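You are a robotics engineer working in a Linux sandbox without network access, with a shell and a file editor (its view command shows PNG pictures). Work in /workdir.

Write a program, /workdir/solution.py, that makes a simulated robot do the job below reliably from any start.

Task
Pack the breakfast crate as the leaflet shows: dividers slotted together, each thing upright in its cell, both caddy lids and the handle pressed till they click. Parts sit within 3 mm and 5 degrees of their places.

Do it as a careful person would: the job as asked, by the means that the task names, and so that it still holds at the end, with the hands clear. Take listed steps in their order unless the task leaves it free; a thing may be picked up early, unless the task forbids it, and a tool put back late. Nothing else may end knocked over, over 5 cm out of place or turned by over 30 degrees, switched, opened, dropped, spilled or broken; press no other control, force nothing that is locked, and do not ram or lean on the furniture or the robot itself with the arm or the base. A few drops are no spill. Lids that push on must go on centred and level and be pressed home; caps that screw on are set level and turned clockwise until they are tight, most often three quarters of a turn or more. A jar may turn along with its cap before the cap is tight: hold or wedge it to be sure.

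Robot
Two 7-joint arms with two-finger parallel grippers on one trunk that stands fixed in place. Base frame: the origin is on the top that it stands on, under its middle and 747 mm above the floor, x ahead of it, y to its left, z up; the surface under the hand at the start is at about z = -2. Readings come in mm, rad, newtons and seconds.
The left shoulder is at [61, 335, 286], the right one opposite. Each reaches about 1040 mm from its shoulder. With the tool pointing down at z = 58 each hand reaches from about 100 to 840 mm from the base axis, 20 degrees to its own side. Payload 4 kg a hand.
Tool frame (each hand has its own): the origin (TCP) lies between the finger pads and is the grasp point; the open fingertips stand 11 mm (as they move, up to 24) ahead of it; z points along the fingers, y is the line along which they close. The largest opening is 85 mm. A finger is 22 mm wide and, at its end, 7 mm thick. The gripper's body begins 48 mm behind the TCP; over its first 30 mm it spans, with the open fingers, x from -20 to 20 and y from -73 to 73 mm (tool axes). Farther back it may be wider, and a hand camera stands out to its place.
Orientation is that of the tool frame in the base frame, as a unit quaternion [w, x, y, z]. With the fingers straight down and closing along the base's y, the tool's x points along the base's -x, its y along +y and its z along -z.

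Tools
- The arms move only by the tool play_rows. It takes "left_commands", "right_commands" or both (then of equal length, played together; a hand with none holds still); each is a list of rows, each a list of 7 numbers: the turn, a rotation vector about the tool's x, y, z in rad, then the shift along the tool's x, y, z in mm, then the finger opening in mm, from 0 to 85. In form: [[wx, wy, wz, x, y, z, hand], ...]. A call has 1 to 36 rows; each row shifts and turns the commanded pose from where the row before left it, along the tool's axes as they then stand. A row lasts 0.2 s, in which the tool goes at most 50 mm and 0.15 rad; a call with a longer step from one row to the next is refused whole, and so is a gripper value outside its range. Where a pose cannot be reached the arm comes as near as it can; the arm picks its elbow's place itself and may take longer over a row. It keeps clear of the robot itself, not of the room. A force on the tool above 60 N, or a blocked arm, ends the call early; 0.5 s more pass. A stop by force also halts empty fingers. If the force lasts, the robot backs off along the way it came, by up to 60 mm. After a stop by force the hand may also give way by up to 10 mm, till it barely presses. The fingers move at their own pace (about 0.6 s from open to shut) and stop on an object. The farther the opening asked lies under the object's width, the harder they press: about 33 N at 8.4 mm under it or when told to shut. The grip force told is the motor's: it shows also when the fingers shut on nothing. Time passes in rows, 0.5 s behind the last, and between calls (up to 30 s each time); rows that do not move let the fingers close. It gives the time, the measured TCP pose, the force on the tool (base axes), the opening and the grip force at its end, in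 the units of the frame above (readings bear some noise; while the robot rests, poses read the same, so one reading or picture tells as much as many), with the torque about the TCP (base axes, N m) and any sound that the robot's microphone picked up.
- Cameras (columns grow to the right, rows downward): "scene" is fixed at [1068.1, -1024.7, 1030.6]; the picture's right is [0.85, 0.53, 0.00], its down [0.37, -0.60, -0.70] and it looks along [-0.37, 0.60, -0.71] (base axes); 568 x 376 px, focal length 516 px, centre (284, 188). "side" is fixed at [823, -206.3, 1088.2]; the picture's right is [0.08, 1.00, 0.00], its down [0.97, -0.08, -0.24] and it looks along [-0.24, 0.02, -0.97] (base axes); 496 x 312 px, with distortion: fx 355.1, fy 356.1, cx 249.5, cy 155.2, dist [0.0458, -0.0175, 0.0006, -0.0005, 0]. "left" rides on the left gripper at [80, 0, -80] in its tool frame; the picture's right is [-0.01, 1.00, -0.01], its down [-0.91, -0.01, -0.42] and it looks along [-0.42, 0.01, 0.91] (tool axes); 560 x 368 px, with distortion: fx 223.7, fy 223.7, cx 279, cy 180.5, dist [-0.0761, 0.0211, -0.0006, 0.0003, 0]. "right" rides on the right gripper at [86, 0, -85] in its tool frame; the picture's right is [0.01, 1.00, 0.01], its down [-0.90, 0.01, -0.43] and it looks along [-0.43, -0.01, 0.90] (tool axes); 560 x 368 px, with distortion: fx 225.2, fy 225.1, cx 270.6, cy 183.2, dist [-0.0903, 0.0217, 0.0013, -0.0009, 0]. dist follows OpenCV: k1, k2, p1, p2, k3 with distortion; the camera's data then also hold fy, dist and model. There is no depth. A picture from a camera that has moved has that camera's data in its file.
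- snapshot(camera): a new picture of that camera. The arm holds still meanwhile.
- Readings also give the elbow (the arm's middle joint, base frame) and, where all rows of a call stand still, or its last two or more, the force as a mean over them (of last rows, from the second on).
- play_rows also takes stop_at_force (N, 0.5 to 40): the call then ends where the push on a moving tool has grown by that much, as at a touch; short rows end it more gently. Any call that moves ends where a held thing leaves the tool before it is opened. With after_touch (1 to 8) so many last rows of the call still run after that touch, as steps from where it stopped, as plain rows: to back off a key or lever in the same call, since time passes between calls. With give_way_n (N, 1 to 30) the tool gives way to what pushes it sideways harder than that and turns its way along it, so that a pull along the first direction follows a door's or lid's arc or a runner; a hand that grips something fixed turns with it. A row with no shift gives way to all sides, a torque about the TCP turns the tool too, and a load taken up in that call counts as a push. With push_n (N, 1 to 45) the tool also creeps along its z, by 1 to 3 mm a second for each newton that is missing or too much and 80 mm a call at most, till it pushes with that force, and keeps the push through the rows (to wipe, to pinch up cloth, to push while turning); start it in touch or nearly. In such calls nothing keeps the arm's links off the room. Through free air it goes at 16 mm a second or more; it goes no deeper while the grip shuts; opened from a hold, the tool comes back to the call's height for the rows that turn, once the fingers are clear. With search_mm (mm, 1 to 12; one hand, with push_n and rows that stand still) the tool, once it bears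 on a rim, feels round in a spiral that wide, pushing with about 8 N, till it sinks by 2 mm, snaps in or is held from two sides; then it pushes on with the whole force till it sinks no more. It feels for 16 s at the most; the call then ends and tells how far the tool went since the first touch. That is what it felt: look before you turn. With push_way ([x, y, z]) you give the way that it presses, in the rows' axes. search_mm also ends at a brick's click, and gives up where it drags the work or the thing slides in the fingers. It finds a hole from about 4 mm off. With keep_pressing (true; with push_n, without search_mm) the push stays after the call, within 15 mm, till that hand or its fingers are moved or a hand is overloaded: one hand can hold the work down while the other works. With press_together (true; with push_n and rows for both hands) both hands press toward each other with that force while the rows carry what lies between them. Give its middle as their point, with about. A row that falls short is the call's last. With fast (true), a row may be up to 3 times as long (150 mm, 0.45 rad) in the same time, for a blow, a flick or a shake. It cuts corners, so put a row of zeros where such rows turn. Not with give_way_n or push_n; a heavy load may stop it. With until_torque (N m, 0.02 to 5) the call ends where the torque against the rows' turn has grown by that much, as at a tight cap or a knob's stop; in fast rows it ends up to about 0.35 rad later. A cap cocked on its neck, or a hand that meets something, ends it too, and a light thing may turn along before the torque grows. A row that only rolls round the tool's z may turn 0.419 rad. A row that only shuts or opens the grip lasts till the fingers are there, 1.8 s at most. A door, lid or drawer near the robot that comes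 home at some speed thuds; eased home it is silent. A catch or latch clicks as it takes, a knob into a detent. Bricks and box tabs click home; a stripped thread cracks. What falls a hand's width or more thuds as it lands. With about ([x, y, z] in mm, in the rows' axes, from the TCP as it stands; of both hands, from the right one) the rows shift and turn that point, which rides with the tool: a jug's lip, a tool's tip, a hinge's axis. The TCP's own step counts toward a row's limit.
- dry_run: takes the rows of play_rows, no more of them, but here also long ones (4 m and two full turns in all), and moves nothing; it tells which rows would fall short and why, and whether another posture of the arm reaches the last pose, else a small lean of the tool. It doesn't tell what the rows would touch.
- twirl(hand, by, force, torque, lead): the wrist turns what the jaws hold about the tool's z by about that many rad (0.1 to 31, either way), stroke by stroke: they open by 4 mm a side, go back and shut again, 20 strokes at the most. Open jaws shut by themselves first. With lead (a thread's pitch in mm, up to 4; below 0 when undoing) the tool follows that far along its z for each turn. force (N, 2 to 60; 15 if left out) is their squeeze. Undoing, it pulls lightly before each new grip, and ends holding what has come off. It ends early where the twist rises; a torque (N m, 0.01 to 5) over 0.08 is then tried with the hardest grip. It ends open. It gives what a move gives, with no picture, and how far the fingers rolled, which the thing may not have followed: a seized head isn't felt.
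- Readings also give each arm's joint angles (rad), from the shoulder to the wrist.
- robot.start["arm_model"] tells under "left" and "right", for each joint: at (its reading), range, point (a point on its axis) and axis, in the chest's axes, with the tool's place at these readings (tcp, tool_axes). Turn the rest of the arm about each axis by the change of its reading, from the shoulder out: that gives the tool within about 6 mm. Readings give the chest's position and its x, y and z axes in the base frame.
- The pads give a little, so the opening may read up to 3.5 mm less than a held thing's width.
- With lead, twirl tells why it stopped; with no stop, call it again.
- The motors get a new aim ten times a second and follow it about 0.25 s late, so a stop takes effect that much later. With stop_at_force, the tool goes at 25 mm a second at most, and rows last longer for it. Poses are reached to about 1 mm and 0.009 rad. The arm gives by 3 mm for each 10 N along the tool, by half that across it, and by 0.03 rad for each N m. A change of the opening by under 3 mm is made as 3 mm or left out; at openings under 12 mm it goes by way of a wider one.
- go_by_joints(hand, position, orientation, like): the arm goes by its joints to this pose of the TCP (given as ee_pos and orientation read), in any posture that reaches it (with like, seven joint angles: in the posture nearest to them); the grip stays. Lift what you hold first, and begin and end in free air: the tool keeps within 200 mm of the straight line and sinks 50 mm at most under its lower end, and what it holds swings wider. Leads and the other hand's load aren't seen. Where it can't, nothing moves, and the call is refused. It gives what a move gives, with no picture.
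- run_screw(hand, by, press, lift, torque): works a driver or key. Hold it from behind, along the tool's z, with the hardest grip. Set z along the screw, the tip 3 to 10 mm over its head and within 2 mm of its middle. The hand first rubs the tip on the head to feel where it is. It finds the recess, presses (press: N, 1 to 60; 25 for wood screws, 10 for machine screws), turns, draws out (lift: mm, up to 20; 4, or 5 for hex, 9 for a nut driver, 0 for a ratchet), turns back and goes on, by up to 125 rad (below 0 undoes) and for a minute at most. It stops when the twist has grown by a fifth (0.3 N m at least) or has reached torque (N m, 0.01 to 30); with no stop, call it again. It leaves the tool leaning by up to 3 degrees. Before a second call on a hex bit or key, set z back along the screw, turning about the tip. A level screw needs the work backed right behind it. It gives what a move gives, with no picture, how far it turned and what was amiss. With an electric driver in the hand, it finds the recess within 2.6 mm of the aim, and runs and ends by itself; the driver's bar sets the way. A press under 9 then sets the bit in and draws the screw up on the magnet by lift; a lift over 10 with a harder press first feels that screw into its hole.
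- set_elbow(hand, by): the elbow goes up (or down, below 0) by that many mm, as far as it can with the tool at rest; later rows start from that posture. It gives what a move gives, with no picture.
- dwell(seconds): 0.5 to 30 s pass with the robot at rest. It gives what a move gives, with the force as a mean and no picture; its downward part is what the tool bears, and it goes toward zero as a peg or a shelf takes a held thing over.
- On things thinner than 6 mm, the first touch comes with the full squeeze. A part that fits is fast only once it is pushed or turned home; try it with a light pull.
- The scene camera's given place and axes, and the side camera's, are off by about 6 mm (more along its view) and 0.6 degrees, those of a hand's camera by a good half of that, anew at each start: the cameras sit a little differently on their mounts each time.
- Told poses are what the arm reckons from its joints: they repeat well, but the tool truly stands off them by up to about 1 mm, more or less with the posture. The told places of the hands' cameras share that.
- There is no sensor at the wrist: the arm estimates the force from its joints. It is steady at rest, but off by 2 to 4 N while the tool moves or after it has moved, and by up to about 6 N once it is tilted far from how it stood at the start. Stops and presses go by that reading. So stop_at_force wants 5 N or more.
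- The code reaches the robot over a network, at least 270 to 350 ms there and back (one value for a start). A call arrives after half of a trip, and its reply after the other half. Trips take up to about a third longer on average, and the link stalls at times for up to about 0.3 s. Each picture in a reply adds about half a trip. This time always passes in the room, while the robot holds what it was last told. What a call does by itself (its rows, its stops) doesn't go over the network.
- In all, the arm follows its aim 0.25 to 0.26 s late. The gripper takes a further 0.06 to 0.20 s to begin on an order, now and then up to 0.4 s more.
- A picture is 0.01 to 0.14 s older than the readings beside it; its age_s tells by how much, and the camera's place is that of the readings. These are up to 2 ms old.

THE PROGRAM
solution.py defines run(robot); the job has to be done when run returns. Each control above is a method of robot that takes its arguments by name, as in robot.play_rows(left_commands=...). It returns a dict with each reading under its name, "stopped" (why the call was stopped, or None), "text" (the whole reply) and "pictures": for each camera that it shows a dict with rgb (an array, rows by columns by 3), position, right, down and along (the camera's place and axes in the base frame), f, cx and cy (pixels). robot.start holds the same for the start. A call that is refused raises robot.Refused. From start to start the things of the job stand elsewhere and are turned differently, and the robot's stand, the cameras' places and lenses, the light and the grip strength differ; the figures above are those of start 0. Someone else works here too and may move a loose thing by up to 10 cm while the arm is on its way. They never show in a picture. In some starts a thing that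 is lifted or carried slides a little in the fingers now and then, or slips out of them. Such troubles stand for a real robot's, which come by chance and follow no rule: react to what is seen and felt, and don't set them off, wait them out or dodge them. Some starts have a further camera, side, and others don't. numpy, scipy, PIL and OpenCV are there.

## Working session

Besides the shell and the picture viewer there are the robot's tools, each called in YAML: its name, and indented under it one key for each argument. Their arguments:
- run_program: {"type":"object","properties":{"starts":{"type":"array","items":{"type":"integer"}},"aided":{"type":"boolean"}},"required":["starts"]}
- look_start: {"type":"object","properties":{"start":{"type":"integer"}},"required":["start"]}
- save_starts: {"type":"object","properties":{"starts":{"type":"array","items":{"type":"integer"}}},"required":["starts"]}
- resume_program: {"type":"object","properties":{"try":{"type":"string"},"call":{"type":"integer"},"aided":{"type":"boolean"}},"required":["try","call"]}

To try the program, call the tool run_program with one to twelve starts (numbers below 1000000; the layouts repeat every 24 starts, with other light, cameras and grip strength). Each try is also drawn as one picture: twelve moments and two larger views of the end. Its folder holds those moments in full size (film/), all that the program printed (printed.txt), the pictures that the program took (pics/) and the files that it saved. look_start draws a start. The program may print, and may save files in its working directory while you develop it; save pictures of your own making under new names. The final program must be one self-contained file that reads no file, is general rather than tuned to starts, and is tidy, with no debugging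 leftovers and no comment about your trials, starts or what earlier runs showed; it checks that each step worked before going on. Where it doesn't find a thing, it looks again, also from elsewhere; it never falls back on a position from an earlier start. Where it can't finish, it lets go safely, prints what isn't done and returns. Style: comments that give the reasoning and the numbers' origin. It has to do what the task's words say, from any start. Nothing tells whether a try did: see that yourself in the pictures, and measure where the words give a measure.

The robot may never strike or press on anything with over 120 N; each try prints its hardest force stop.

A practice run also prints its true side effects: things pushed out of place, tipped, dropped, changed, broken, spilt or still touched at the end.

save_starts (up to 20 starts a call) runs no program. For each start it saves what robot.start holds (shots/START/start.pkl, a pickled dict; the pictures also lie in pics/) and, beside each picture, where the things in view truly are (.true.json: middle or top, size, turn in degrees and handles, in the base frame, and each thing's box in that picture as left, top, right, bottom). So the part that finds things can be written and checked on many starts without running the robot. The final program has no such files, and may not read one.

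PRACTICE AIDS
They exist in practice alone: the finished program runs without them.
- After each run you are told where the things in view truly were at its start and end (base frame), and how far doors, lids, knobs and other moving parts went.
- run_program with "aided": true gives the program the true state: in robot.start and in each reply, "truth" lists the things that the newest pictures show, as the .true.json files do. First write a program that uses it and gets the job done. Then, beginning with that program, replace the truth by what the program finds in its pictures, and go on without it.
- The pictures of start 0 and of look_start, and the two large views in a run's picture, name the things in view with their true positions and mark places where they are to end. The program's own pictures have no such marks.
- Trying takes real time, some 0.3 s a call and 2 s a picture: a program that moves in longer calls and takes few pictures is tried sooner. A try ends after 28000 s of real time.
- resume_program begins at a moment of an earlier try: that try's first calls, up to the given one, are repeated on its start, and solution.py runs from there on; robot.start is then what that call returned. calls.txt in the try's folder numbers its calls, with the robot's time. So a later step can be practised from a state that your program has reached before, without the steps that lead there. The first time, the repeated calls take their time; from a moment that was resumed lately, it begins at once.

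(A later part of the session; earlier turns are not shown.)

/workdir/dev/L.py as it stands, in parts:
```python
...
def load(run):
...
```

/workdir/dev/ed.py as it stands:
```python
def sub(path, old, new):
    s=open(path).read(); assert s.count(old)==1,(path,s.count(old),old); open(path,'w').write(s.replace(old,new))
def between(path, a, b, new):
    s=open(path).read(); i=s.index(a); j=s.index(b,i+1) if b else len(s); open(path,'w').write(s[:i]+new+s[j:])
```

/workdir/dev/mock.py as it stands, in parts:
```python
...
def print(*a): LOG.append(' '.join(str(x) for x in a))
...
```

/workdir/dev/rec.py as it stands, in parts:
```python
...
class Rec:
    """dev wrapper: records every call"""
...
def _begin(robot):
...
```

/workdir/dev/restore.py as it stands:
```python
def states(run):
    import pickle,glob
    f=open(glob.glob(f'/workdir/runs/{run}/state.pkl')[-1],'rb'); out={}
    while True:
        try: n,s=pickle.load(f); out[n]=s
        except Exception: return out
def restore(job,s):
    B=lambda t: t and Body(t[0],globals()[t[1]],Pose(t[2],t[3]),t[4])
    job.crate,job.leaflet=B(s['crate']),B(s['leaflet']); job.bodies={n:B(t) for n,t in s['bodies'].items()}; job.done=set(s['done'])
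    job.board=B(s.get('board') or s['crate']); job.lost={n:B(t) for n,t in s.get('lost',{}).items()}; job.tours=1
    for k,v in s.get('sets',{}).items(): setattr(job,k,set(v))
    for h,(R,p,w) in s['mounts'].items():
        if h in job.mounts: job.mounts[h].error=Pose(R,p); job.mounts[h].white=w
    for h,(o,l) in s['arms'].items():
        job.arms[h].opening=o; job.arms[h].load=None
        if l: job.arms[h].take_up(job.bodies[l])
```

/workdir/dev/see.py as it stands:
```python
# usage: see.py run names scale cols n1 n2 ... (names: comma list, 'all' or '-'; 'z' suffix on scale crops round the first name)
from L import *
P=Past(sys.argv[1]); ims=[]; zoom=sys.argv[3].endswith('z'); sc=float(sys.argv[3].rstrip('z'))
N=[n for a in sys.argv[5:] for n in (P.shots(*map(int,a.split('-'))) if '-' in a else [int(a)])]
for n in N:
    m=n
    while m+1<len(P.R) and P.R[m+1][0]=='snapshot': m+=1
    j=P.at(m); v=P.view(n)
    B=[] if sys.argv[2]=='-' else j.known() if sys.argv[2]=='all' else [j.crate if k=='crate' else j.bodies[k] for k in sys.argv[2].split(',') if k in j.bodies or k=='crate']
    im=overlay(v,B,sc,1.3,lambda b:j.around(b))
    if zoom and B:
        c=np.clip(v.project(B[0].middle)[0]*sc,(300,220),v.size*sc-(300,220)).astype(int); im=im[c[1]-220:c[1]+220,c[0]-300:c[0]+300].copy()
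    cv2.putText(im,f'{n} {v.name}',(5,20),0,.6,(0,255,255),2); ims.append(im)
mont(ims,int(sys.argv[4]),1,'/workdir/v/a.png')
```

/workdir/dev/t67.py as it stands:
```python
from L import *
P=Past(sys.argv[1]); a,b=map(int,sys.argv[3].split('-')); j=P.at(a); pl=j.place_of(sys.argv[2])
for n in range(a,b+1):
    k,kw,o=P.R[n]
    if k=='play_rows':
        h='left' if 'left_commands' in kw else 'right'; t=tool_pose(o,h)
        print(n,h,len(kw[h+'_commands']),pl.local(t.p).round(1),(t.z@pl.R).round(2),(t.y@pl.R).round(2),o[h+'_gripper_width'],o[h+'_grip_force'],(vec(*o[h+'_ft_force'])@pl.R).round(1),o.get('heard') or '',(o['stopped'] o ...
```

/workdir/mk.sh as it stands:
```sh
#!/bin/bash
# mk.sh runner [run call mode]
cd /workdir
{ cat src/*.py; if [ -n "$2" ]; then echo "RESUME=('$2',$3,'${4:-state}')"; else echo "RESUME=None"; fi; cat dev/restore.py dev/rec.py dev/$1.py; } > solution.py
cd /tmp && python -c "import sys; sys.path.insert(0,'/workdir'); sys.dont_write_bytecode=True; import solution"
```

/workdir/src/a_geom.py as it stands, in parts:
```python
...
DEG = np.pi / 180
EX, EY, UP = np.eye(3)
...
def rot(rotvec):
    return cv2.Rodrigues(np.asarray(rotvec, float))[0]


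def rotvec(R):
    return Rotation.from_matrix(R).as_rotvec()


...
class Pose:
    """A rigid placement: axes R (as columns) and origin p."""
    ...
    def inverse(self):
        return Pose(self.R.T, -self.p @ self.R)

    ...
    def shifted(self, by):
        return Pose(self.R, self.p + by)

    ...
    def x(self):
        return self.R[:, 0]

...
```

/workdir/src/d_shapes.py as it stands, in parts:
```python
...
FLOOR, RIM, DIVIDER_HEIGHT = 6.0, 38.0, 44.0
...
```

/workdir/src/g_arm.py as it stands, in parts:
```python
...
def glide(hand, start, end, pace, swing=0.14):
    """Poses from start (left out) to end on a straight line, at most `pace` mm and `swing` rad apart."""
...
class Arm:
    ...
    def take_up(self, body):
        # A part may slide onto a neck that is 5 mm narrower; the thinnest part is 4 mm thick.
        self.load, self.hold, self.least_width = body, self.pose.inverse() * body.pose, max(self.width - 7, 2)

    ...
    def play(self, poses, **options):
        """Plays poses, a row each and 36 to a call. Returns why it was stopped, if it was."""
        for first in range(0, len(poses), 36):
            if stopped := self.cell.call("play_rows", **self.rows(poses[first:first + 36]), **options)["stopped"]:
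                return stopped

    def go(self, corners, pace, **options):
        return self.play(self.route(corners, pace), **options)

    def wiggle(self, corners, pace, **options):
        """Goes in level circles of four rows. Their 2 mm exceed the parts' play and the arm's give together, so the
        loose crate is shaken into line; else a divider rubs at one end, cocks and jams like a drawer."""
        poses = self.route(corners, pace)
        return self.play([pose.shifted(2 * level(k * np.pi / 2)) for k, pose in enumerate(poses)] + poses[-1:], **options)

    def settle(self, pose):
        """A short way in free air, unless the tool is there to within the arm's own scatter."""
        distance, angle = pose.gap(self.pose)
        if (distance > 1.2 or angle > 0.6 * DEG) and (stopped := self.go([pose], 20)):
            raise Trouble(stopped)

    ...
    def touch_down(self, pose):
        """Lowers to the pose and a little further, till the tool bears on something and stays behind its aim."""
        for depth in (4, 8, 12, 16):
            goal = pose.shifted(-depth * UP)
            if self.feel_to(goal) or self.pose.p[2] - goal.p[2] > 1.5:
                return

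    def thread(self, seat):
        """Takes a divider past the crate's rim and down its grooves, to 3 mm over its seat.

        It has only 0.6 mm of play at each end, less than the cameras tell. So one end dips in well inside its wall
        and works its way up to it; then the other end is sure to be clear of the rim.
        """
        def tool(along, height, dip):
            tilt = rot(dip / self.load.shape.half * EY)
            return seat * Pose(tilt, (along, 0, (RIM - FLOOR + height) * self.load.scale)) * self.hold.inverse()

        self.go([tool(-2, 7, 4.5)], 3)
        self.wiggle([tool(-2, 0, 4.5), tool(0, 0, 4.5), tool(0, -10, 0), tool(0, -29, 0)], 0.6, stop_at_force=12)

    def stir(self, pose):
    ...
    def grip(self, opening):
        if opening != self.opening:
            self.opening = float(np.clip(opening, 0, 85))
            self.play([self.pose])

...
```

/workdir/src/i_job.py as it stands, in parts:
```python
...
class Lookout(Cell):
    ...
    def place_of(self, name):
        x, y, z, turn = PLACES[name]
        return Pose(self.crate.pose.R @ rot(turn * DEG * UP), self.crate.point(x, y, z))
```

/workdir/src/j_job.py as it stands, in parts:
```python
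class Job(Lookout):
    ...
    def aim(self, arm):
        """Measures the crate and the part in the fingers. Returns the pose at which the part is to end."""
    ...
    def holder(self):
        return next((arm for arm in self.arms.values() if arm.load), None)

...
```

```bash
cd /workdir/dev; grep -v "^[0-9]* *#" ../runs/029_start135/log.txt | sed 's/\[\[.*//' | cut -d' ' -f2- | tr -s ' ' | paste - - - | cut -c1-170
```

```text
 anchor left [-0.1 0.5 0. ] [-1.5 0.5 0. ] [0.97 0.86]	 load [ 0.5 -0. -0.3] 0.0 	TRY [ 1.429 -1.789 0.002 -0.005] [16, 16]
 anchor left [1.6 0.4 0. ] [0.3 0.1 0. ] [0.97 0.86]	 load [-1.8 0. -0. ] 7.1 	TRY [-0.317 -0.151 -0.011 -0.002] [4, -1]
 anchor left [ 0.6 -0.2 0. ] [-0.9 -0.2 0. ] [0.95 0.86]	 load [0.1 0. 0.5] -0.8 	TRY [-0.606 2.326 0.001 -0.003] [4, -1]
 anchor left [-2.3 0.4 0. ] [-3.5 0.4 0. ] [0.97 0.87]	 load [ 0.3 0. -0.1] -1.2 	TRY [-0.197 -0.468 -0.006 -0.003] [5, -1]
 anchor left [ 1.1 -0.2 0. ] [-0.2 -0.2 0. ] [0.97 0.86]	 load [ 0.3 0. -0.4] -1.0 	TRY [ 0.337 -0.167 0.005 -0.002] [3, -1]
 anchor left [0.3 0.9 0. ] [-1. 0.9 0. ] [0.97 0.86]	 load [-0.1 -0. 0.4] -1.2 	TRY [ 0.017 1.082 0.003 -0.004] [4, -1]
 anchor left [-0.7 0.6 0. ] [-2. 0.6 0. ] [0.96 0.87]	 load [ 0.4 -0. -0.2] -1.0 	TRY [-0.128 0.378 0.01 -0.002] [3, -1]
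 anchor left [-0.8 -0.5 0. ] [-2. -0.5 0. ] [0.96 0.87]	 load [ 0.3 -0. 0. ] -0.5 	TRY [-0.17 0.702 -0.005 -0.003] [3, -1]
 anchor left [-0.2 -0.6 0. ] [-1.5 -0.6 0. ] [0.96 0.85]	 load [ 0.2 0. -0.2] -0.8 	TRY [0.618 0.406 0. 0.006] [3, -1]
 anchor left [0.2 0.3 0. ] [-1.3 0.3 0. ] [0.97 0.84]	 load [-0.3 -0. 0.5] -0.1 	TRY [-1.98 0.715 -0.005 -0.015] [16, 16]
 anchor left [-0.2 1.1 0. ] [-1.6 1.1 0. ] [0.97 0.76]	 load [4.1 0. 0.1] -9.6 	TRY [ 0.194 0.49 -0.002 -0.009] [16, 16]
 anchor left [-0.1 3. 0. ] [-1.5 2. 0. ] [0.93 0.77]	 load [ 3. -0. -0.] -9.4 	TRY [ 0.018 -0.037 0.007 0.007] [17, 17]
 anchor left [-0.3 1.7 0. ] [-1.6 1.3 0. ] [0.97 0.81]	 load [0.5 0. 0.6] -8.5 	TRY [ 0.136 0.778 -0.001 -0.008] [17, 17]
 anchor left [0.2 2.8 0. ] [-1.5 1.9 0. ] [0.95 0.76]	 load [ 0.3 -0. 0.2] -9.6 	TRY [ 0.409 0.408 -0.001 -0.007] [3, -1]
 anchor left [-0.8 -0.8 0. ] [-2. -1.5 0. ] [0.94 0.86]	 load [ 0.2 0. -0.6] -1.2 	TRY [ 0.16 -1.746 0.004 0.004] [3, -1]
 anchor left [2.2 0.7 0. ] [ 0.6 -0.4 0. ] [0.94 0.85]	 load [3.6 0. 3. ] -0.9 	TRY [-1.147 0.043 -0.005 0.007] [16, 16]
 anchor left [-0.1 -0.3 0. ] [-1.5 -0.9 0. ] [0.96 0.76]	 load [-1.8 0. -3.9] -8.6 	TRY [-1.424 -0.64 0.004 0.01 ] [22, 21]
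 anchor left [0.2 3.7 0. ] [-1.1 2.9 0. ] [0.95 0.8 ]	 load [ 2.4 -0. 1.8] -4.3 	TRY [-1.511 -0.349 0.002 -0.005] [32, 31]
 anchor left [-0.1 1.2 0. ] [-1.4 0. 0. ] [0.93 0.84]	 load [-0.2 -0. 0.7] -0.0 	TRY [ 1.113 -0.834 0.002 -0.009] [32, 32]
 anchor left [0.5 4.1 0. ] [-0.9 2.8 0. ] [0.91 0.84]	 load [-1.3 0. -0.9] -0.1 	TRY [ 0.984 -0.015 -0.002 -0.015] [3, 1]
 anchor left [ 0.6 -0.7 0. ] [-0.9 -1.7 0. ] [0.92 0.82]	 load [1. 0. 0.8] 0.3 	TRY [1.177 0.527 0.004 0.01 ] [4, -1]
 anchor left [-0.9 -0.6 0. ] [-2.1 -1.6 0. ] [0.92 0.83]	 load [-1.3 0. -2.4] 0.2 	TRY [ 0.244 -0.447 -0.004 -0.007] [4, 1]
 anchor left [1.5 0.2 0. ] [-0.1 -0.8 0. ] [0.93 0.81]	 load [-0.5 -0. 0.2] -0.3 	TRY [ 0.959 -1.022 -0.003 -0.003] [3, -1]
 anchor left [0.8 0.9 0. ] [-0.9 0. 0. ] [0.94 0.84]	 load [-0.2 0. -0.1] -0.0 	TRY [ 0.157 0.403 -0.007 -0.015] [3, 2]
```

```bash
cd /workdir; PYTHONPATH=dev python - <<'E'
from ed import *
sub('src/g_arm.py','''        self.go([tool(-2, 7, 4.5)], 3)
        self.wiggle([tool(-2, 0, 4.5), tool(0, 0, 4.5), tool(0, -10, 0), tool(0, -29, 0)], 0.6, stop_at_force=12)
''','''        self.go([tool(-2.2, 7, 4.5)], 3)
        corners = (-2.2, 0, 4.5), (2, 0, 4.5), (2, -10, 0), (0, -29, 0)
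        self.wiggle([tool(*corner) for corner in corners], 0.6, stop_at_force=12)
''')
E
./mk.sh run4 025_start135 114 state
```

```text
(no output)
```

resume_program:
  try: "runs/025_start135"
  call: 114

```text
start 135: the program ran to its end; ended at 876 s after 210 calls; force stops 0; side effects: bc long1 is still touched; picture: runs/030_start135/film.png
truly, at the start (base frame, mm): long divider middle [695.0, 288.0, 23.0], turned -34.0 degrees; long divider middle [715.0, 318.0, 23.0], turned -34.0 degrees; short divider middle [635.0, 200.0, 23.0], turned -34.0 degrees; short divider middle [655.0, 229.0, 23.0], turned -34.0 degrees; short divider middle [687.0, 266.0, 23.0], turned -32.0 degrees; milk bottle middle [92.0, -150.0, 13.0], turned -127.0 degrees; orange juice bottle middle [273.0, -226.0, 59.0], turned -19.0 degrees; berry juice bottle middle [253.0, 44.0, 40.0], turned -106.0 degrees; water bottle middle [351.0, -162.0, 59.0], turned -78.0 degrees; tea caddy middle [406.0, -317.0, 40.0], turned -93.0 degrees; muesli tube middle [282.0, -170.0, 47.0], turned 63.0 degrees; biscuit tube middle [292.0, -87.0, 47.0], turned 173.0 degrees; coffee caddy middle [433.0, -123.0, 40.0], turned -86.0 degrees; jam jar middle [312.0, -289.0, 34.0], turned 142.0 degrees; salt shaker middle [385.0, -213.0, 37.0], turned 177.0 degrees; pepper shaker middle [477.0, -231.0, 37.0], turned 107.0 degrees
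truly, at the end (base frame, mm): long divider middle [489.0, 96.0, 29.0], turned 52.0 degrees; long divider middle [538.0, 57.0, 79.0], turned 52.0 degrees; short divider middle [635.0, 199.0, 23.0], turned -34.0 degrees; short divider middle [655.0, 229.0, 23.0], turned -34.0 degrees; short divider middle [687.0, 265.0, 23.0], turned -32.0 degrees; milk bottle middle [92.0, -150.0, 13.0], turned -127.0 degrees; orange juice bottle middle [273.0, -226.0, 59.0], turned -19.0 degrees; berry juice bottle middle [253.0, 44.0, 40.0], turned -106.0 degrees; water bottle middle [351.0, -162.0, 59.0], turned -78.0 degrees; tea caddy middle [406.0, -317.0, 40.0], turned -93.0 degrees; muesli tube middle [282.0, -170.0, 47.0], turned 63.0 degrees; biscuit tube middle [292.0, -87.0, 47.0], turned 173.0 degrees; coffee caddy middle [433.0, -123.0, 40.0], turned -86.0 degrees; jam jar middle [312.0, -289.0, 34.0], turned 142.0 degrees; salt shaker middle [385.0, -213.0, 37.0], turned 177.0 degrees; pepper shaker middle [477.0, -231.0, 37.0], turned 107.0 degrees
[[4,-1,1.0],[4,-1,1.2],[3,-1,0.1],[3,-1,0.4],[3,-1,0.4],[3,-1,0.7],[3,-1,0.9],[3,-1,1.2],[3,-1,0.6],[3,-1,1.7],[17,17,9.7],[3,-1,0.9],[3,-1,1.3],[3,-1,1.4],[3,-1,0.4],[16,16,8.2],[17,17,7.9],[16,16,9.4],[3,0,1.0],[3,0,1.5],[4,0,0.8],[16,16,-6.7],[18,17,6.8],[3,0]]
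```

```bash
cd /workdir/dev; grep -v "^[0-9]* *#" ../runs/030_start135/log.txt | sed 's/\[\[.*//;s/anchor left//' | tr -s ' ' | paste - - - | cut -c1-170 | sed -n '10,13p;15,24p'; OMP_NUM_THREADS=1 python t67.py 030_start135 "long divider 2" 200-212 | cut -c1-110
```

```text
197 [ 0.6 -0.1 0. ] [-1.2 -0.4 0. ] [0.95 0.85]	197 load [ 0.2 0. -0. ] -0.6 	203 TRY [-1.98 0.715 -0.005 -0.015] [3, -1]
206 [-0.5 -2.2 0. ] [-1.9 -2.6 0. ] [0.95 0.88]	206 load [0.5 0. 0.3] -1.7 	211 TRY [ 0.194 0.49 -0.002 -0.009] [17, 17]
214 [0.4 5.9 0. ] [-1.1 5.2 0. ] [0.95 0.75]	214 load [3.4 0. 0.7] -9.7 	220 TRY [ 0.018 -0.037 0.007 0.007] [3, -1]
223 [ 0.3 -1.6 0. ] [-1.5 -1.9 0. ] [0.96 0.87]	223 load [-2.1 0. -0.3] -0.9 	229 TRY [ 0.136 0.778 -0.001 -0.008] [3, -1]
241 [-0.2 -0.3 0. ] [-1.7 -0.7 0. ] [0.95 0.84]	241 load [ 0.1 0. -0.7] -1.4 	247 TRY [ 0.16 -1.746 0.004 0.004] [3, -1]
250 [ 2.7 -0.7 0. ] [ 0.7 -0.8 0. ] [0.96 0.86]	250 load [-0.1 -0. 0.4] -0.4 	255 TRY [-1.147 0.043 -0.005 0.007] [16, 16]
258 [0.3 5.8 0. ] [-1.4 5.4 0. ] [0.95 0.75]	258 load [ 3.9 -0. 0.5] -8.2 	263 TRY [-1.424 -0.64 0.004 0.01 ] [17, 17]
266 [0. 3.6 0. ] [-1.6 2.9 0. ] [0.96 0.78]	266 load [1.6 0. 0.7] -7.9 	271 TRY [-1.511 -0.349 0.002 -0.005] [16, 16]
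274 [-0.3 1.6 0. ] [-1.8 1.1 0. ] [0.96 0.76]	274 load [ 0.1 0. -2.6] -9.4 	280 TRY [ 1.113 -0.834 0.002 -0.009] [3, 0]
283 [0.4 1.8 0. ] [-1. 1. 0.] [0.93 0.81]	283 load [ 0.6 -0. -0.4] -1.0 	289 TRY [ 0.984 -0.015 -0.002 -0.015] [3, 0]
292 [1. 0.8 0. ] [-0.6 -0.3 0. ] [0.91 0.8 ]	292 load [-0.1 -0. 0.7] -1.5 	298 TRY [1.177 0.527 0.004 0.01 ] [4, 0]
301 [-0.8 1.1 0. ] [-2.2 0.1 0. ] [0.92 0.8 ]	301 load [-0.5 0. -0.1] -0.8 	306 TRY [ 0.244 -0.447 -0.004 -0.007] [16, 16]
309 [ 1.2 -1.2 0. ] [-0.6 -1.9 0. ] [0.94 0.81]	309 load [2.6 0. 4.9] 6.7 	314 TRY [ 0.959 -1.022 -0.003 -0.003] [18, 17]
317 [-0.2 2. 0. ] [-1.7 0.9 0. ] [0.93 0.79]	317 load [-0.8 -0. -4.1] -6.8 	323 TRY [ 0.157 0.403 -0.007 -0.015] [3, 0]
200 left 36 [-6.4 -0.1 70.1] [ 0.15 -0.   -0.99] [-0.01 -1.    0.  ] 4.0 40.4 [2.2 0.6 1.7]  
201 left 36 [-8.6  0.  50.3] [ 0.16 -0.01 -0.99] [-0.01 -1.    0.01] 4.0 40.2 [-1.1  1.6  2.8]  
202 left 2 [-8.7 -0.  48.9] [ 0.16 -0.01 -0.99] [-0.01 -1.    0.01] 4.0 39.8 [ 0.1 -1.8  1.3]  
203 left 3 [-8.8 -0.4 44.7] [ 0.15 -0.01 -0.99] [-0.01 -1.    0.01] 4.0 40.5 [0.3 0.5 8.6]  
204 left 28 [-7.5  0.6 95. ] [ 0.16 -0.   -0.99] [-0.01 -1.    0.  ] 4.0 40.2 [-2.2 -1.3 -0.8]  
207 left 1 [-8.8  0.5 85. ] [ 0.18 -0.01 -0.98] [-0.02 -1.    0.  ] 4.0 40.2 [-1.3 -1.3  2.7]  
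208 left 1 [-9.5  1.6 86.3] [ 0.14 -0.01 -0.99] [-0.02 -1.    0.01] 4.0 40.8 [-1.2 -0.7 -0.3]  
209 left 36 [-8.7 -0.3 71. ] [ 0.16 -0.01 -0.99] [-0.02 -1.    0.01] 4.0 40.3 [-1.1  0.1  0.8]  
210 left 36 [-7.1 -0.2 62.2] [ 0.19 -0.   -0.98] [-0.02 -1.    0.  ] 4.0 39.9 [-1.3 -1.5  3.4]  stopped in row
211 left 7 [-7.1 -0.5 62.2] [ 0.19 -0.01 -0.98] [-0.02 -1.    0.  ] 4.0 40.8 [-1.  -1.   2.2]  stopped in row 
212 left 20 [-8.7  1.4 98.9] [ 0.17 -0.01 -0.98] [-0.02 -1.    0.01] 4.0 40.4 [-2.3 -0.8  0.2]  
```

```bash
cd /workdir; cat > dev/run4.py <<'E'
def _thread(self,seat,spec,pace):
    def tool(along, height, dip):
        tilt = rot(dip / self.load.shape.half * EY)
        return seat * Pose(tilt, (along, 0, (RIM - FLOOR + height) * self.load.scale)) * self.hold.inverse()
    self.go([tool(-2.2,7,4.5)],3)
    path=[]; a=self.pose
    for along,height,dip,ax,ay in spec:
        b=tool(along,height,dip)
        for p in glide(self.hand,a,b,pace):
            k=len(path)*np.pi/2
            path.append(p.shifted(ax*np.cos(k)*seat.x+ay*np.sin(k)*seat.y))
        a=b
    self.play(path+[a],stop_at_force=12)
    return seat*Pose(p=(spec[-1][0],0,0))
SPECS={'A':([(-2.2,0,4.5,0,2),(2,0,4.5,0,2),(2.6,-6,0,0,2),(2,-29,0,0,2)],0.6),
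'B':([(-2.2,0,4.5,0,2),(2,0,4.5,0,2),(2.6,-6,0,0,2),(0,-29,0,2,2)],0.6),
'C':([(-2.2,0,4.5,2,2),(1,0,4.5,2,2),(2.5,-3,0,2,2),(0,-29,0,2,2)],0.4)}
def run(robot):
    robot=Rec(robot); res={m:[] for m in SPECS}; last=None
    try:
        job=_begin(robot); arm=job.holder(); body=arm.load; job.task=body.name
        rng=np.random.default_rng(3); hold0=Pose(np.round(arm.hold.R),(0,0,arm.hold.p[2]))
        for k in range(COUNT):
          e=rng.normal(size=4)*(0.7,0.7,0.3*DEG,0.5*DEG)
          for mode in SPECS:
            seat=job.aim(arm)
            if k%2:
                seat=seat*Pose(rot(np.pi*UP)); body.pose=body.pose*Pose(rot(np.pi*UP)); arm.take_up(body)
            seat=seat*Pose(rot((0,e[3],e[2])),(e[0],e[1],0))
            pose=seat*arm.hold.inverse()
            arm.settle(pose.shifted(40*UP))
            seat=_thread(arm,seat,*SPECS[mode]); pose=seat*arm.hold.inverse()
            z1=arm.pose.p[2]-pose.p[2]
            if k%2:
                seat=seat*Pose(rot(np.pi*UP)); body.pose=body.pose*Pose(rot(np.pi*UP)); arm.take_up(body)
            old=arm.hold; job.aim(arm); tilt=rotvec(arm.hold.R@old.R.T)@(arm.pose.R.T@seat.y)/DEG*(-1)**k
            res[mode].append([round(z1),round(tilt,1)])
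            print('TRY',mode,e.round(3),res[mode][-1])
            if z1<7 and abs(arm.hold.x[2])>0.03:
                arm.touch_down(pose); arm.load=None; arm.grip(16)
                s=job.place_of(body.name); s=s if s.x@seat.x>0 else s*Pose(rot(np.pi*UP))
                arm.go([s*hold0.inverse()],3); arm.grip(0); body.pose=s; arm.take_up(body)
            arm.wiggle([arm.pose.shifted((53-z1)*UP)],3)
    except Exception: print(_tb.format_exc()); _print('error',_tb.format_exc()[-40:])
    for m in res: _print(m,str(res[m]).replace(' ',''))
COUNT=20
E
./mk.sh run4 025_start135 114 state
```

```text
(no output)
```

resume_program:
  try: "runs/025_start135"
  call: 114

```text
start 135: the program ran to its end; ended at 520 s after 131 calls; force stops 0; side effects: bc long1 is still touched; picture: runs/031_start135/film.png
truly, at the start (base frame, mm): long divider middle [695.0, 288.0, 23.0], turned -34.0 degrees; long divider middle [715.0, 318.0, 23.0], turned -34.0 degrees; short divider middle [635.0, 200.0, 23.0], turned -34.0 degrees; short divider middle [655.0, 229.0, 23.0], turned -34.0 degrees; short divider middle [687.0, 266.0, 23.0], turned -32.0 degrees; milk bottle middle [92.0, -150.0, 13.0], turned -127.0 degrees; orange juice bottle middle [273.0, -226.0, 59.0], turned -19.0 degrees; berry juice bottle middle [253.0, 44.0, 40.0], turned -106.0 degrees; water bottle middle [351.0, -162.0, 59.0], turned -78.0 degrees; tea caddy middle [406.0, -317.0, 40.0], turned -93.0 degrees; muesli tube middle [282.0, -170.0, 47.0], turned 63.0 degrees; biscuit tube middle [292.0, -87.0, 47.0], turned 173.0 degrees; coffee caddy middle [433.0, -123.0, 40.0], turned -86.0 degrees; jam jar middle [312.0, -289.0, 34.0], turned 142.0 degrees; salt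 shaker middle [385.0, -213.0, 37.0], turned 177.0 degrees; pepper shaker middle [477.0, -231.0, 37.0], turned 107.0 degrees
truly, at the end (base frame, mm): long divider middle [486.0, 86.0, 29.0], turned 56.0 degrees; long divider middle [363.0, 506.0, 342.0], turned 30.0 degrees; short divider middle [635.0, 200.0, 23.0], turned -34.0 degrees; short divider middle [655.0, 229.0, 23.0], turned -34.0 degrees; short divider middle [688.0, 266.0, 23.0], turned -32.0 degrees; milk bottle middle [92.0, -150.0, 13.0], turned -127.0 degrees; orange juice bottle middle [274.0, -226.0, 59.0], turned -19.0 degrees; berry juice bottle middle [253.0, 44.0, 40.0], turned -106.0 degrees; water bottle middle [351.0, -162.0, 59.0], turned -78.0 degrees; tea caddy middle [407.0, -317.0, 40.0], turned -93.0 degrees; muesli tube middle [282.0, -170.0, 47.0], turned 63.0 degrees; biscuit tube middle [292.0, -87.0, 47.0], turned 173.0 degrees; coffee caddy middle [433.0, -123.0, 40.0], turned -86.0 degrees; jam jar middle [312.0, -289.0, 34.0], turned 142.0 degrees; salt shaker middle [385.0, -213.0, 37.0], turned 177.0 degrees; pepper shaker middle [477.0, -230.0, 37.0], turned 107.0 degrees
error >.Trouble: the crate isn't where it was

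A [[18,-5.1],[16,4.1],[15,-7.8],[13,13.9]]
B [[32,-0.3],[15,6.9],[17,-8.0],[18,9.1]]
C [[16,0.4],[13,7.2],[7,-8.8],[27,1.3]]
```

```bash
cd /workdir/dev; grep -v "^[0-9]* *#" ../runs/031_start135/log.txt | sed 's/anchor left//' | tr -s ' ' | head -30 | cut -c1-110; OMP_NUM_THREADS=1 python t67.py 031_start135 "long divider 2" 115-160 | cut -c1-110
```

```text
116 [-0.1 0.7 0. ] [-1.6 0.8 0. ] [0.96 0.87]
116 load [ 0.7 0. -0.3] 0.0 [[0.92, 34.0], [0.66, 87.0]] 0.83
122 [3.4 4.8 0. ] [1.7 4.6 0. ] [0.98 0.9 ]
122 load [-1. -0. 0.2] 5.1 [[0.82, 34.0], [0.88, 80.0]] 0.84
122 TRY A [ 1.429 -1.789 0.002 -0.005] [18, -5.1]
125 [-0.1 -0.3 0. ] [-1.8 -0.3 0. ] [0.97 0.86]
125 load [-0.6 -0. 0.4] -0.1 [[0.47, 34.0], [0.75, 87.0]] 0.8
130 [0.2 1.1 0. ] [-1.3 1. 0. ] [0.98 0.9 ]
130 load [-0.1 -0. -0.7] 0.3 [[0.71, 33.0], [0.79, 85.0]] 0.83
130 TRY B [ 1.429 -1.789 0.002 -0.005] [32, -0.3]
133 [ 0. -0.1 0. ] [-1.5 -0.1 0. ] [0.96 0.87]
133 load [0.1 0. 0.9] -0.3 [[0.83, 34.0], [0.72, 89.0]] 0.82
140 [0.7 3.1 0. ] [-0.8 2.9 0. ] [0.98 0.91]
140 load [0.2 0. 4.6] -0.4 [[0.76, 36.0], [0.34, 80.0]] 0.93
140 TRY C [ 1.429 -1.789 0.002 -0.005] [16, 0.4]
143 [ 0.5 -0.2 0. ] [-0.9 -0.2 0. ] [0.97 0.87]
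143 load [-15.3 0. -2. ] 7.7 [[0.63, 35.0], [0.72, 81.0]] slid 1.36
149 [0.2 0.3 0. ] [-1.3 0. 0. ] [0.98 0.91]
149 load [-0.4 0. 1.9] 4.1 [[0.72, 34.0], [0.48, 74.0]] 0.98
149 TRY A [-0.317 -0.151 -0.011 -0.002] [16, 4.1]
152 [-0.4 -0.3 0. ] [-1.6 -0.4 0. ] [0.97 0.89]
152 load [-4.1 -0. 0.7] 0.9 [[0.86, 35.0], [0.46, 81.0]] 0.77
158 [0.2 0.2 0. ] [-1.1 -0. 0. ] [0.98 0.91]
158 load [-2.1 -0. -0.3] 6.9 [[0.87, 34.0], [0.72, 72.0]] 0.82
158 TRY B [-0.317 -0.151 -0.011 -0.002] [15, 6.9]
161 [-0. -0.2 0. ] [-1.3 -0.2 0. ] [0.97 0.89]
161 load [ 1.1 -0. 2.9] -0.7 [[0.61, 34.0], [0.4, 82.0]] 0.88
168 [0.2 0.2 0. ] [-1.1 -0. 0. ] [0.98 0.91]
168 load [-2.6 0. -2.1] 7.2 [[0.71, 35.0], [0.77, 70.0]] 0.91
168 TRY C [-0.317 -0.151 -0.011 -0.002] [13, 7.2]
117 left 1 [ 0.2 -1.7 85.5] [ 0.03 -0.01 -1.  ] [-0.   -1.    0.01] 4.0 39.4 [-1.3 -1.7  1.2]  
118 left 1 [-2.4 -2.5 86.7] [ 0.   -0.01 -1.  ] [-0.01 -1.    0.01] 4.0 39.7 [-0.4 -0.5  0.4]  
119 left 36 [ 1.6 -2.6 70.9] [ 0.04  0.   -1.  ] [-0. -1. -0.] 4.0 40.2 [-5.   3.   6.9]  
120 left 36 [ 2.3 -3.4 64.2] [ 0.04 -0.01 -1.  ] [-0.   -1.    0.01] 4.0 40.6 [-2.5  0.5  1.9]  stopped in row
123 left 13 [ 2.1 -3.  99.3] [ 0.04 -0.01 -1.  ] [-0.   -1.    0.01] 4.0 39.7 [-1.6 -0.2  0.8]  
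126 left 1 [ 6.8 -5.2 85.9] [-0.05 -0.01 -1.  ] [-0.01 -1.    0.01] 4.0 40.3 [-1.2  1.1  0.5]  
127 left 1 [ 6.2 -5.8 87.5] [-0.09 -0.   -1.  ] [-0. -1.  0.] 4.0 39.8 [-0.8  0.2 -0.6]  
128 left 36 [ 7.5 -6.4 78.8] [-0.07 -0.01 -1.  ] [ 0.   -1.    0.01] 4.0 39.9 [-1.7  0.   1.9]  stopped in row
131 left 8 [  7.5  -7.1 100.3] [-0.07 -0.01 -1.  ] [ 0.   -1.    0.01] 4.0 40.0 [-1.2 -0.8 -1. ]  
134 left 1 [ 8.2 -5.  85.3] [-0.05 -0.   -1.  ] [-0. -1.  0.] 4.0 40.5 [-2.8  0.   1.7]  
135 left 1 [ 6.7 -6.1 87.8] [-0.09 -0.01 -1.  ] [-0.   -1.    0.01] 4.0 40.2 [-0.5  1.1 -0.1]  
136 left 36 [10.8 -7.6 76.9] [-0.05 -0.   -1.  ] [-0.01 -1.    0.  ] 4.0 39.8 [-2.6  1.2 -0.2]  
137 left 36 [ 8.8 -7.4 63.5] [-0.05 -0.   -1.  ] [-0.01 -1.    0.  ] 4.0 40.1 [-1.1  3.6  4.1]  
138 left 34 [ 9.2 -6.4 62.4] [-0.05 -0.01 -1.  ] [-0.   -1.    0.01] 4.0 39.6 [-2.2  1.6  0.6]  stopped in row
141 left 14 [ 8.7 -5.8 99.3] [-0.06 -0.01 -1.  ] [ 0.   -1.    0.01] 4.0 40.4 [-2.1 -1.  -0.9]  
144 left 2 [26.8 -5.  85.4] [-0.18 -0.01 -0.98] [-0.01 -1.    0.01] 4.0 40.2 [-2.   1.3  0.7]  
145 left 1 [27.2 -4.9 88.5] [-0.15 -0.01 -0.99] [-0.   -1.    0.01] 4.0 40.7 [-2.1 -0.3 -0.6]  
146 left 36 [24.3 -2.4 71.6] [-0.18 -0.   -0.98] [ 0. -1.  0.] 4.0 40.5 [-1.2 -0.9  0.9]  
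147 left 36 [24.4 -4.9 62.9] [-0.19 -0.   -0.98] [ 0. -1.  0.] 4.0 39.7 [-1.7  0.4  2. ]  stopped in row 24 (l
150 left 14 [24.  -4.9 99.9] [-0.19 -0.   -0.98] [-0. -1.  0.] 4.0 40.2 [-1.  -1.3 -1. ]  
153 left 1 [32.8 -5.4 87.3] [-0.27 -0.   -0.96] [-0. -1.  0.] 4.0 40.2 [ 0.3 -0.9  0.1]  
154 left 1 [33.7 -3.9 88.6] [-0.24 -0.01 -0.97] [ 0.   -1.    0.01] 4.0 40.5 [-0.1 -0.1 -1.2]  
155 left 36 [30.5 -1.5 72.1] [-0.27 -0.   -0.96] [-0.01 -1.    0.  ] 4.0 39.7 [-1.4  0.1 -0.1]  
156 left 36 [31.6 -5.4 62.9] [-0.28 -0.01 -0.96] [ 0.01 -1.    0.01] 4.0 40.0 [-2.3 -0.2  2. ]  stopped in row
159 left 14 [ 31.7  -4.9 100.2] [-0.28 -0.01 -0.96] [ 0.   -1.    0.01] 4.0 40.5 [-0.4  0.4 -2.1]  
```

```bash
cd /workdir; PYTHONPATH=dev python - <<'E'
from ed import *
between('dev/run4.py','SPECS=',None,'''SPECS={'D':([(-2.2,0,4.5,0,0),(2.2,0,4.5,0,0),(2.2,-3,0,0,0),(1.7,-8,0,2,2),(0,-29,0,2,2)],0.7),
'E':([(-2.2,3,4.5,0,0),(-2.2,0,4.5,0,1),(2.2,0,4.5,0,2),(2.6,-3,0,0,1),(1.7,-8,0,2,2),(0,-29,0,2,2)],0.5)}
def run(robot):
    robot=Rec(robot); res={m:[] for m in SPECS}; last=None
    try:
        job=_begin(robot); arm=job.holder(); body=arm.load; job.task=body.name
        rng=np.random.default_rng(4); hold0=Pose(np.round(arm.hold.R),(0,0,arm.hold.p[2]))
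        for k in range(COUNT):
          for mode in SPECS:
            e=np.clip(rng.normal(size=4),-2,2)*(0.6,0.6,0.25*DEG,0.4*DEG)
            old=body.pose.R
            seat=job.aim(arm)
            if last: res[last[0]][-1].append(round((rotvec(body.pose.R@old.T)@last[1])/DEG,1))
            if k%2:
                seat=seat*Pose(rot(np.pi*UP)); body.pose=body.pose*Pose(rot(np.pi*UP)); arm.take_up(body)
            seat=seat*Pose(rot((0,e[3],e[2])),(e[0],e[1],0))
            pose=seat*arm.hold.inverse()
            arm.settle(pose.shifted(40*UP))
            seat=_thread(arm,seat,*SPECS[mode]); pose=seat*arm.hold.inverse()
            z1=arm.pose.p[2]-pose.p[2]; last=mode,seat.y
            if k%2:
                seat=seat*Pose(rot(np.pi*UP)); body.pose=body.pose*Pose(rot(np.pi*UP)); arm.take_up(body)
            res[mode].append([round(z1)])
            print('TRY',mode,e.round(3),res[mode][-1])
            if z1<7 and abs(arm.hold.x[2])>0.06:
                arm.touch_down(pose); arm.load=None; arm.grip(16); last=None
                arm.go([seat*hold0.inverse()],3); arm.grip(0); body.pose=seat; arm.take_up(body)
            arm.wiggle([arm.pose.shifted((53-z1)*UP)],3)
    except Exception: print(_tb.format_exc()); _print('error',_tb.format_exc()[-40:])
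    for m in res: _print(m,str(res[m]).replace(' ',''))
COUNT=24
''')
E
./mk.sh run4 025_start135 114 state
```

```text
(no output)
```

resume_program:
  try: "runs/025_start135"
  call: 114

```text
start 135: the program ran to its end; ended at 1407 s after 373 calls; force stops 0; side effects: bc long1 is still touched; picture: runs/032_start135/film.png
truly, at the start (base frame, mm): long divider middle [695.0, 288.0, 23.0], turned -34.0 degrees; long divider middle [715.0, 318.0, 23.0], turned -34.0 degrees; short divider middle [635.0, 200.0, 23.0], turned -34.0 degrees; short divider middle [655.0, 229.0, 23.0], turned -34.0 degrees; short divider middle [687.0, 266.0, 23.0], turned -32.0 degrees; milk bottle middle [92.0, -150.0, 13.0], turned -127.0 degrees; orange juice bottle middle [273.0, -226.0, 59.0], turned -19.0 degrees; berry juice bottle middle [253.0, 44.0, 40.0], turned -106.0 degrees; water bottle middle [351.0, -162.0, 59.0], turned -78.0 degrees; tea caddy middle [406.0, -317.0, 40.0], turned -93.0 degrees; muesli tube middle [282.0, -170.0, 47.0], turned 63.0 degrees; biscuit tube middle [292.0, -87.0, 47.0], turned 173.0 degrees; coffee caddy middle [433.0, -123.0, 40.0], turned -86.0 degrees; jam jar middle [312.0, -289.0, 34.0], turned 142.0 degrees; salt shaker middle [385.0, -213.0, 37.0], turned 177.0 degrees; pepper shaker middle [477.0, -231.0, 37.0], turned 107.0 degrees
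truly, at the end (base frame, mm): long divider middle [482.0, 79.0, 29.0], turned 52.0 degrees; long divider middle [550.0, 65.0, 82.0], turned 51.0 degrees; short divider middle [635.0, 199.0, 23.0], turned -34.0 degrees; short divider middle [655.0, 229.0, 23.0], turned -34.0 degrees; short divider middle [688.0, 266.0, 23.0], turned -32.0 degrees; milk bottle middle [92.0, -150.0, 13.0], turned -127.0 degrees; orange juice bottle middle [274.0, -226.0, 59.0], turned -19.0 degrees; berry juice bottle middle [253.0, 44.0, 40.0], turned -106.0 degrees; water bottle middle [351.0, -162.0, 59.0], turned -78.0 degrees; tea caddy middle [407.0, -317.0, 40.0], turned -93.0 degrees; muesli tube middle [282.0, -170.0, 47.0], turned 63.0 degrees; biscuit tube middle [292.0, -87.0, 47.0], turned 173.0 degrees; coffee caddy middle [433.0, -123.0, 40.0], turned -86.0 degrees; jam jar middle [312.0, -289.0, 34.0], turned 142.0 degrees; salt shaker middle [385.0, -213.0, 37.0], turned 177.0 degrees; pepper shaker middle [477.0, -231.0, 37.0], turned 107.0 degrees
D [[3,0.1],[9,7.5],[3,-0.1],[2,0.1],[3,0.0],[3,0.2],[3,-0.0],[15,7.8],[5,-0.7],[3,1.2],[3,-0.2],[16,8.8],[3,-0.2],[3,0.1],[16,-8.3],[2,0.1],[2,0.1],[2,-0.3],[3,0.0],[3,0.0],[4,-0.1],[3,1.0],[19,-11.8],[19,10.0]]
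E [[18,0.2],[3],[3,0.1],[2,0.1],[4,0.1],[3,-0.3],[3,-0.0],[2],[4,-0.4],[3,0.1],[4,0.1],[3],[3,-0.1],[3,-0.2],[3],[3,0.3],[3,-0.0],[2,-0.1],[3,-0.0],[3,-0.0],[3,-0.2],[3,-1.0],[21,-10.0],[19]]
```

```bash
cd /workdir/dev; grep -v "^[0-9]* *#" ../runs/032_start135/log.txt | sed 's/anchor left//' | tr -s ' ' | sed -n '4,8p;130,150p' | cut -c1-110; N=$(grep load ../runs/032_start135/log.txt | tail -2 | cut -d' ' -f1); A=(); for n in $N; do A+=($((n-1)) $n); done; OMP_NUM_THREADS=1 python see.py 032_start135 "long divider 2" 1.6z 2 ${A[@]}
```

```text
123 [ 2.5 -0.8 0. ] [ 1. -0.8 0. ] [0.97 0.88]
123 load [-0.4 -0. 0.3] -0.1 [[0.74, 34.0], [0.71, 87.0]] 0.84
127 TRY E [-0.985 -0.003 -0.003 0.001] [18]
130 [0.3 1.3 0. ] [-1.4 1.3 0. ] [0.97 0.87]
130 load [-20.6 0. 7.1] -0.2 [[0.77, 39.0], [0.42, 85.0]] slid 1.49
453 [-2.1 -2. 0. ] [-3.4 -2.1 0. ] [0.95 0.9 ]
453 load [-0.2 0. -0.8] 1.0 [[0.8, 34.0], [0.54, 86.0]] 0.93
458 TRY E [0.794 0.602 0.003 0.003] [3]
461 [-1.2 -2.1 0. ] [-2.6 -2.2 0. ] [0.95 0.93]
461 load [-18.6 0. 0.2] -1.0 [[0.67, 34.0], [0.62, 83.0]] slid 1.11
465 TRY D [ 0.865 0.493 -0.005 0.005] [19]
468 [ 0.1 -0.2 0. ] [-1.4 0. 0. ] [0.96 0.93]
468 load [-6.7 0. -2.9] 11.8 [[0.83, 29.0], [0.45, 84.0]] slid 2.46
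472 TRY E [ 0.102 -0.066 0.003 0. ] [21]
475 [0. 0.1 0. ] [-1.4 0.2 0. ] [0.98 0.94]
475 load [-0.5 0. 0.5] 10.0 [[0.78, 34.0], [0.54, 83.0]] slid 3.35
479 TRY D [-1.2 0.934 0.005 -0.001] [19]
482 [-0.1 0.2 0. ] [-1.5 0.1 0. ] [0.98 0.94]
482 load [-10.3 -0. 3.4] 10.0 [[0.69, 34.0], [0.53, 81.0]] slid 2.69
486 TRY E [-0.223 0.136 -0.006 0.002] [19]
```

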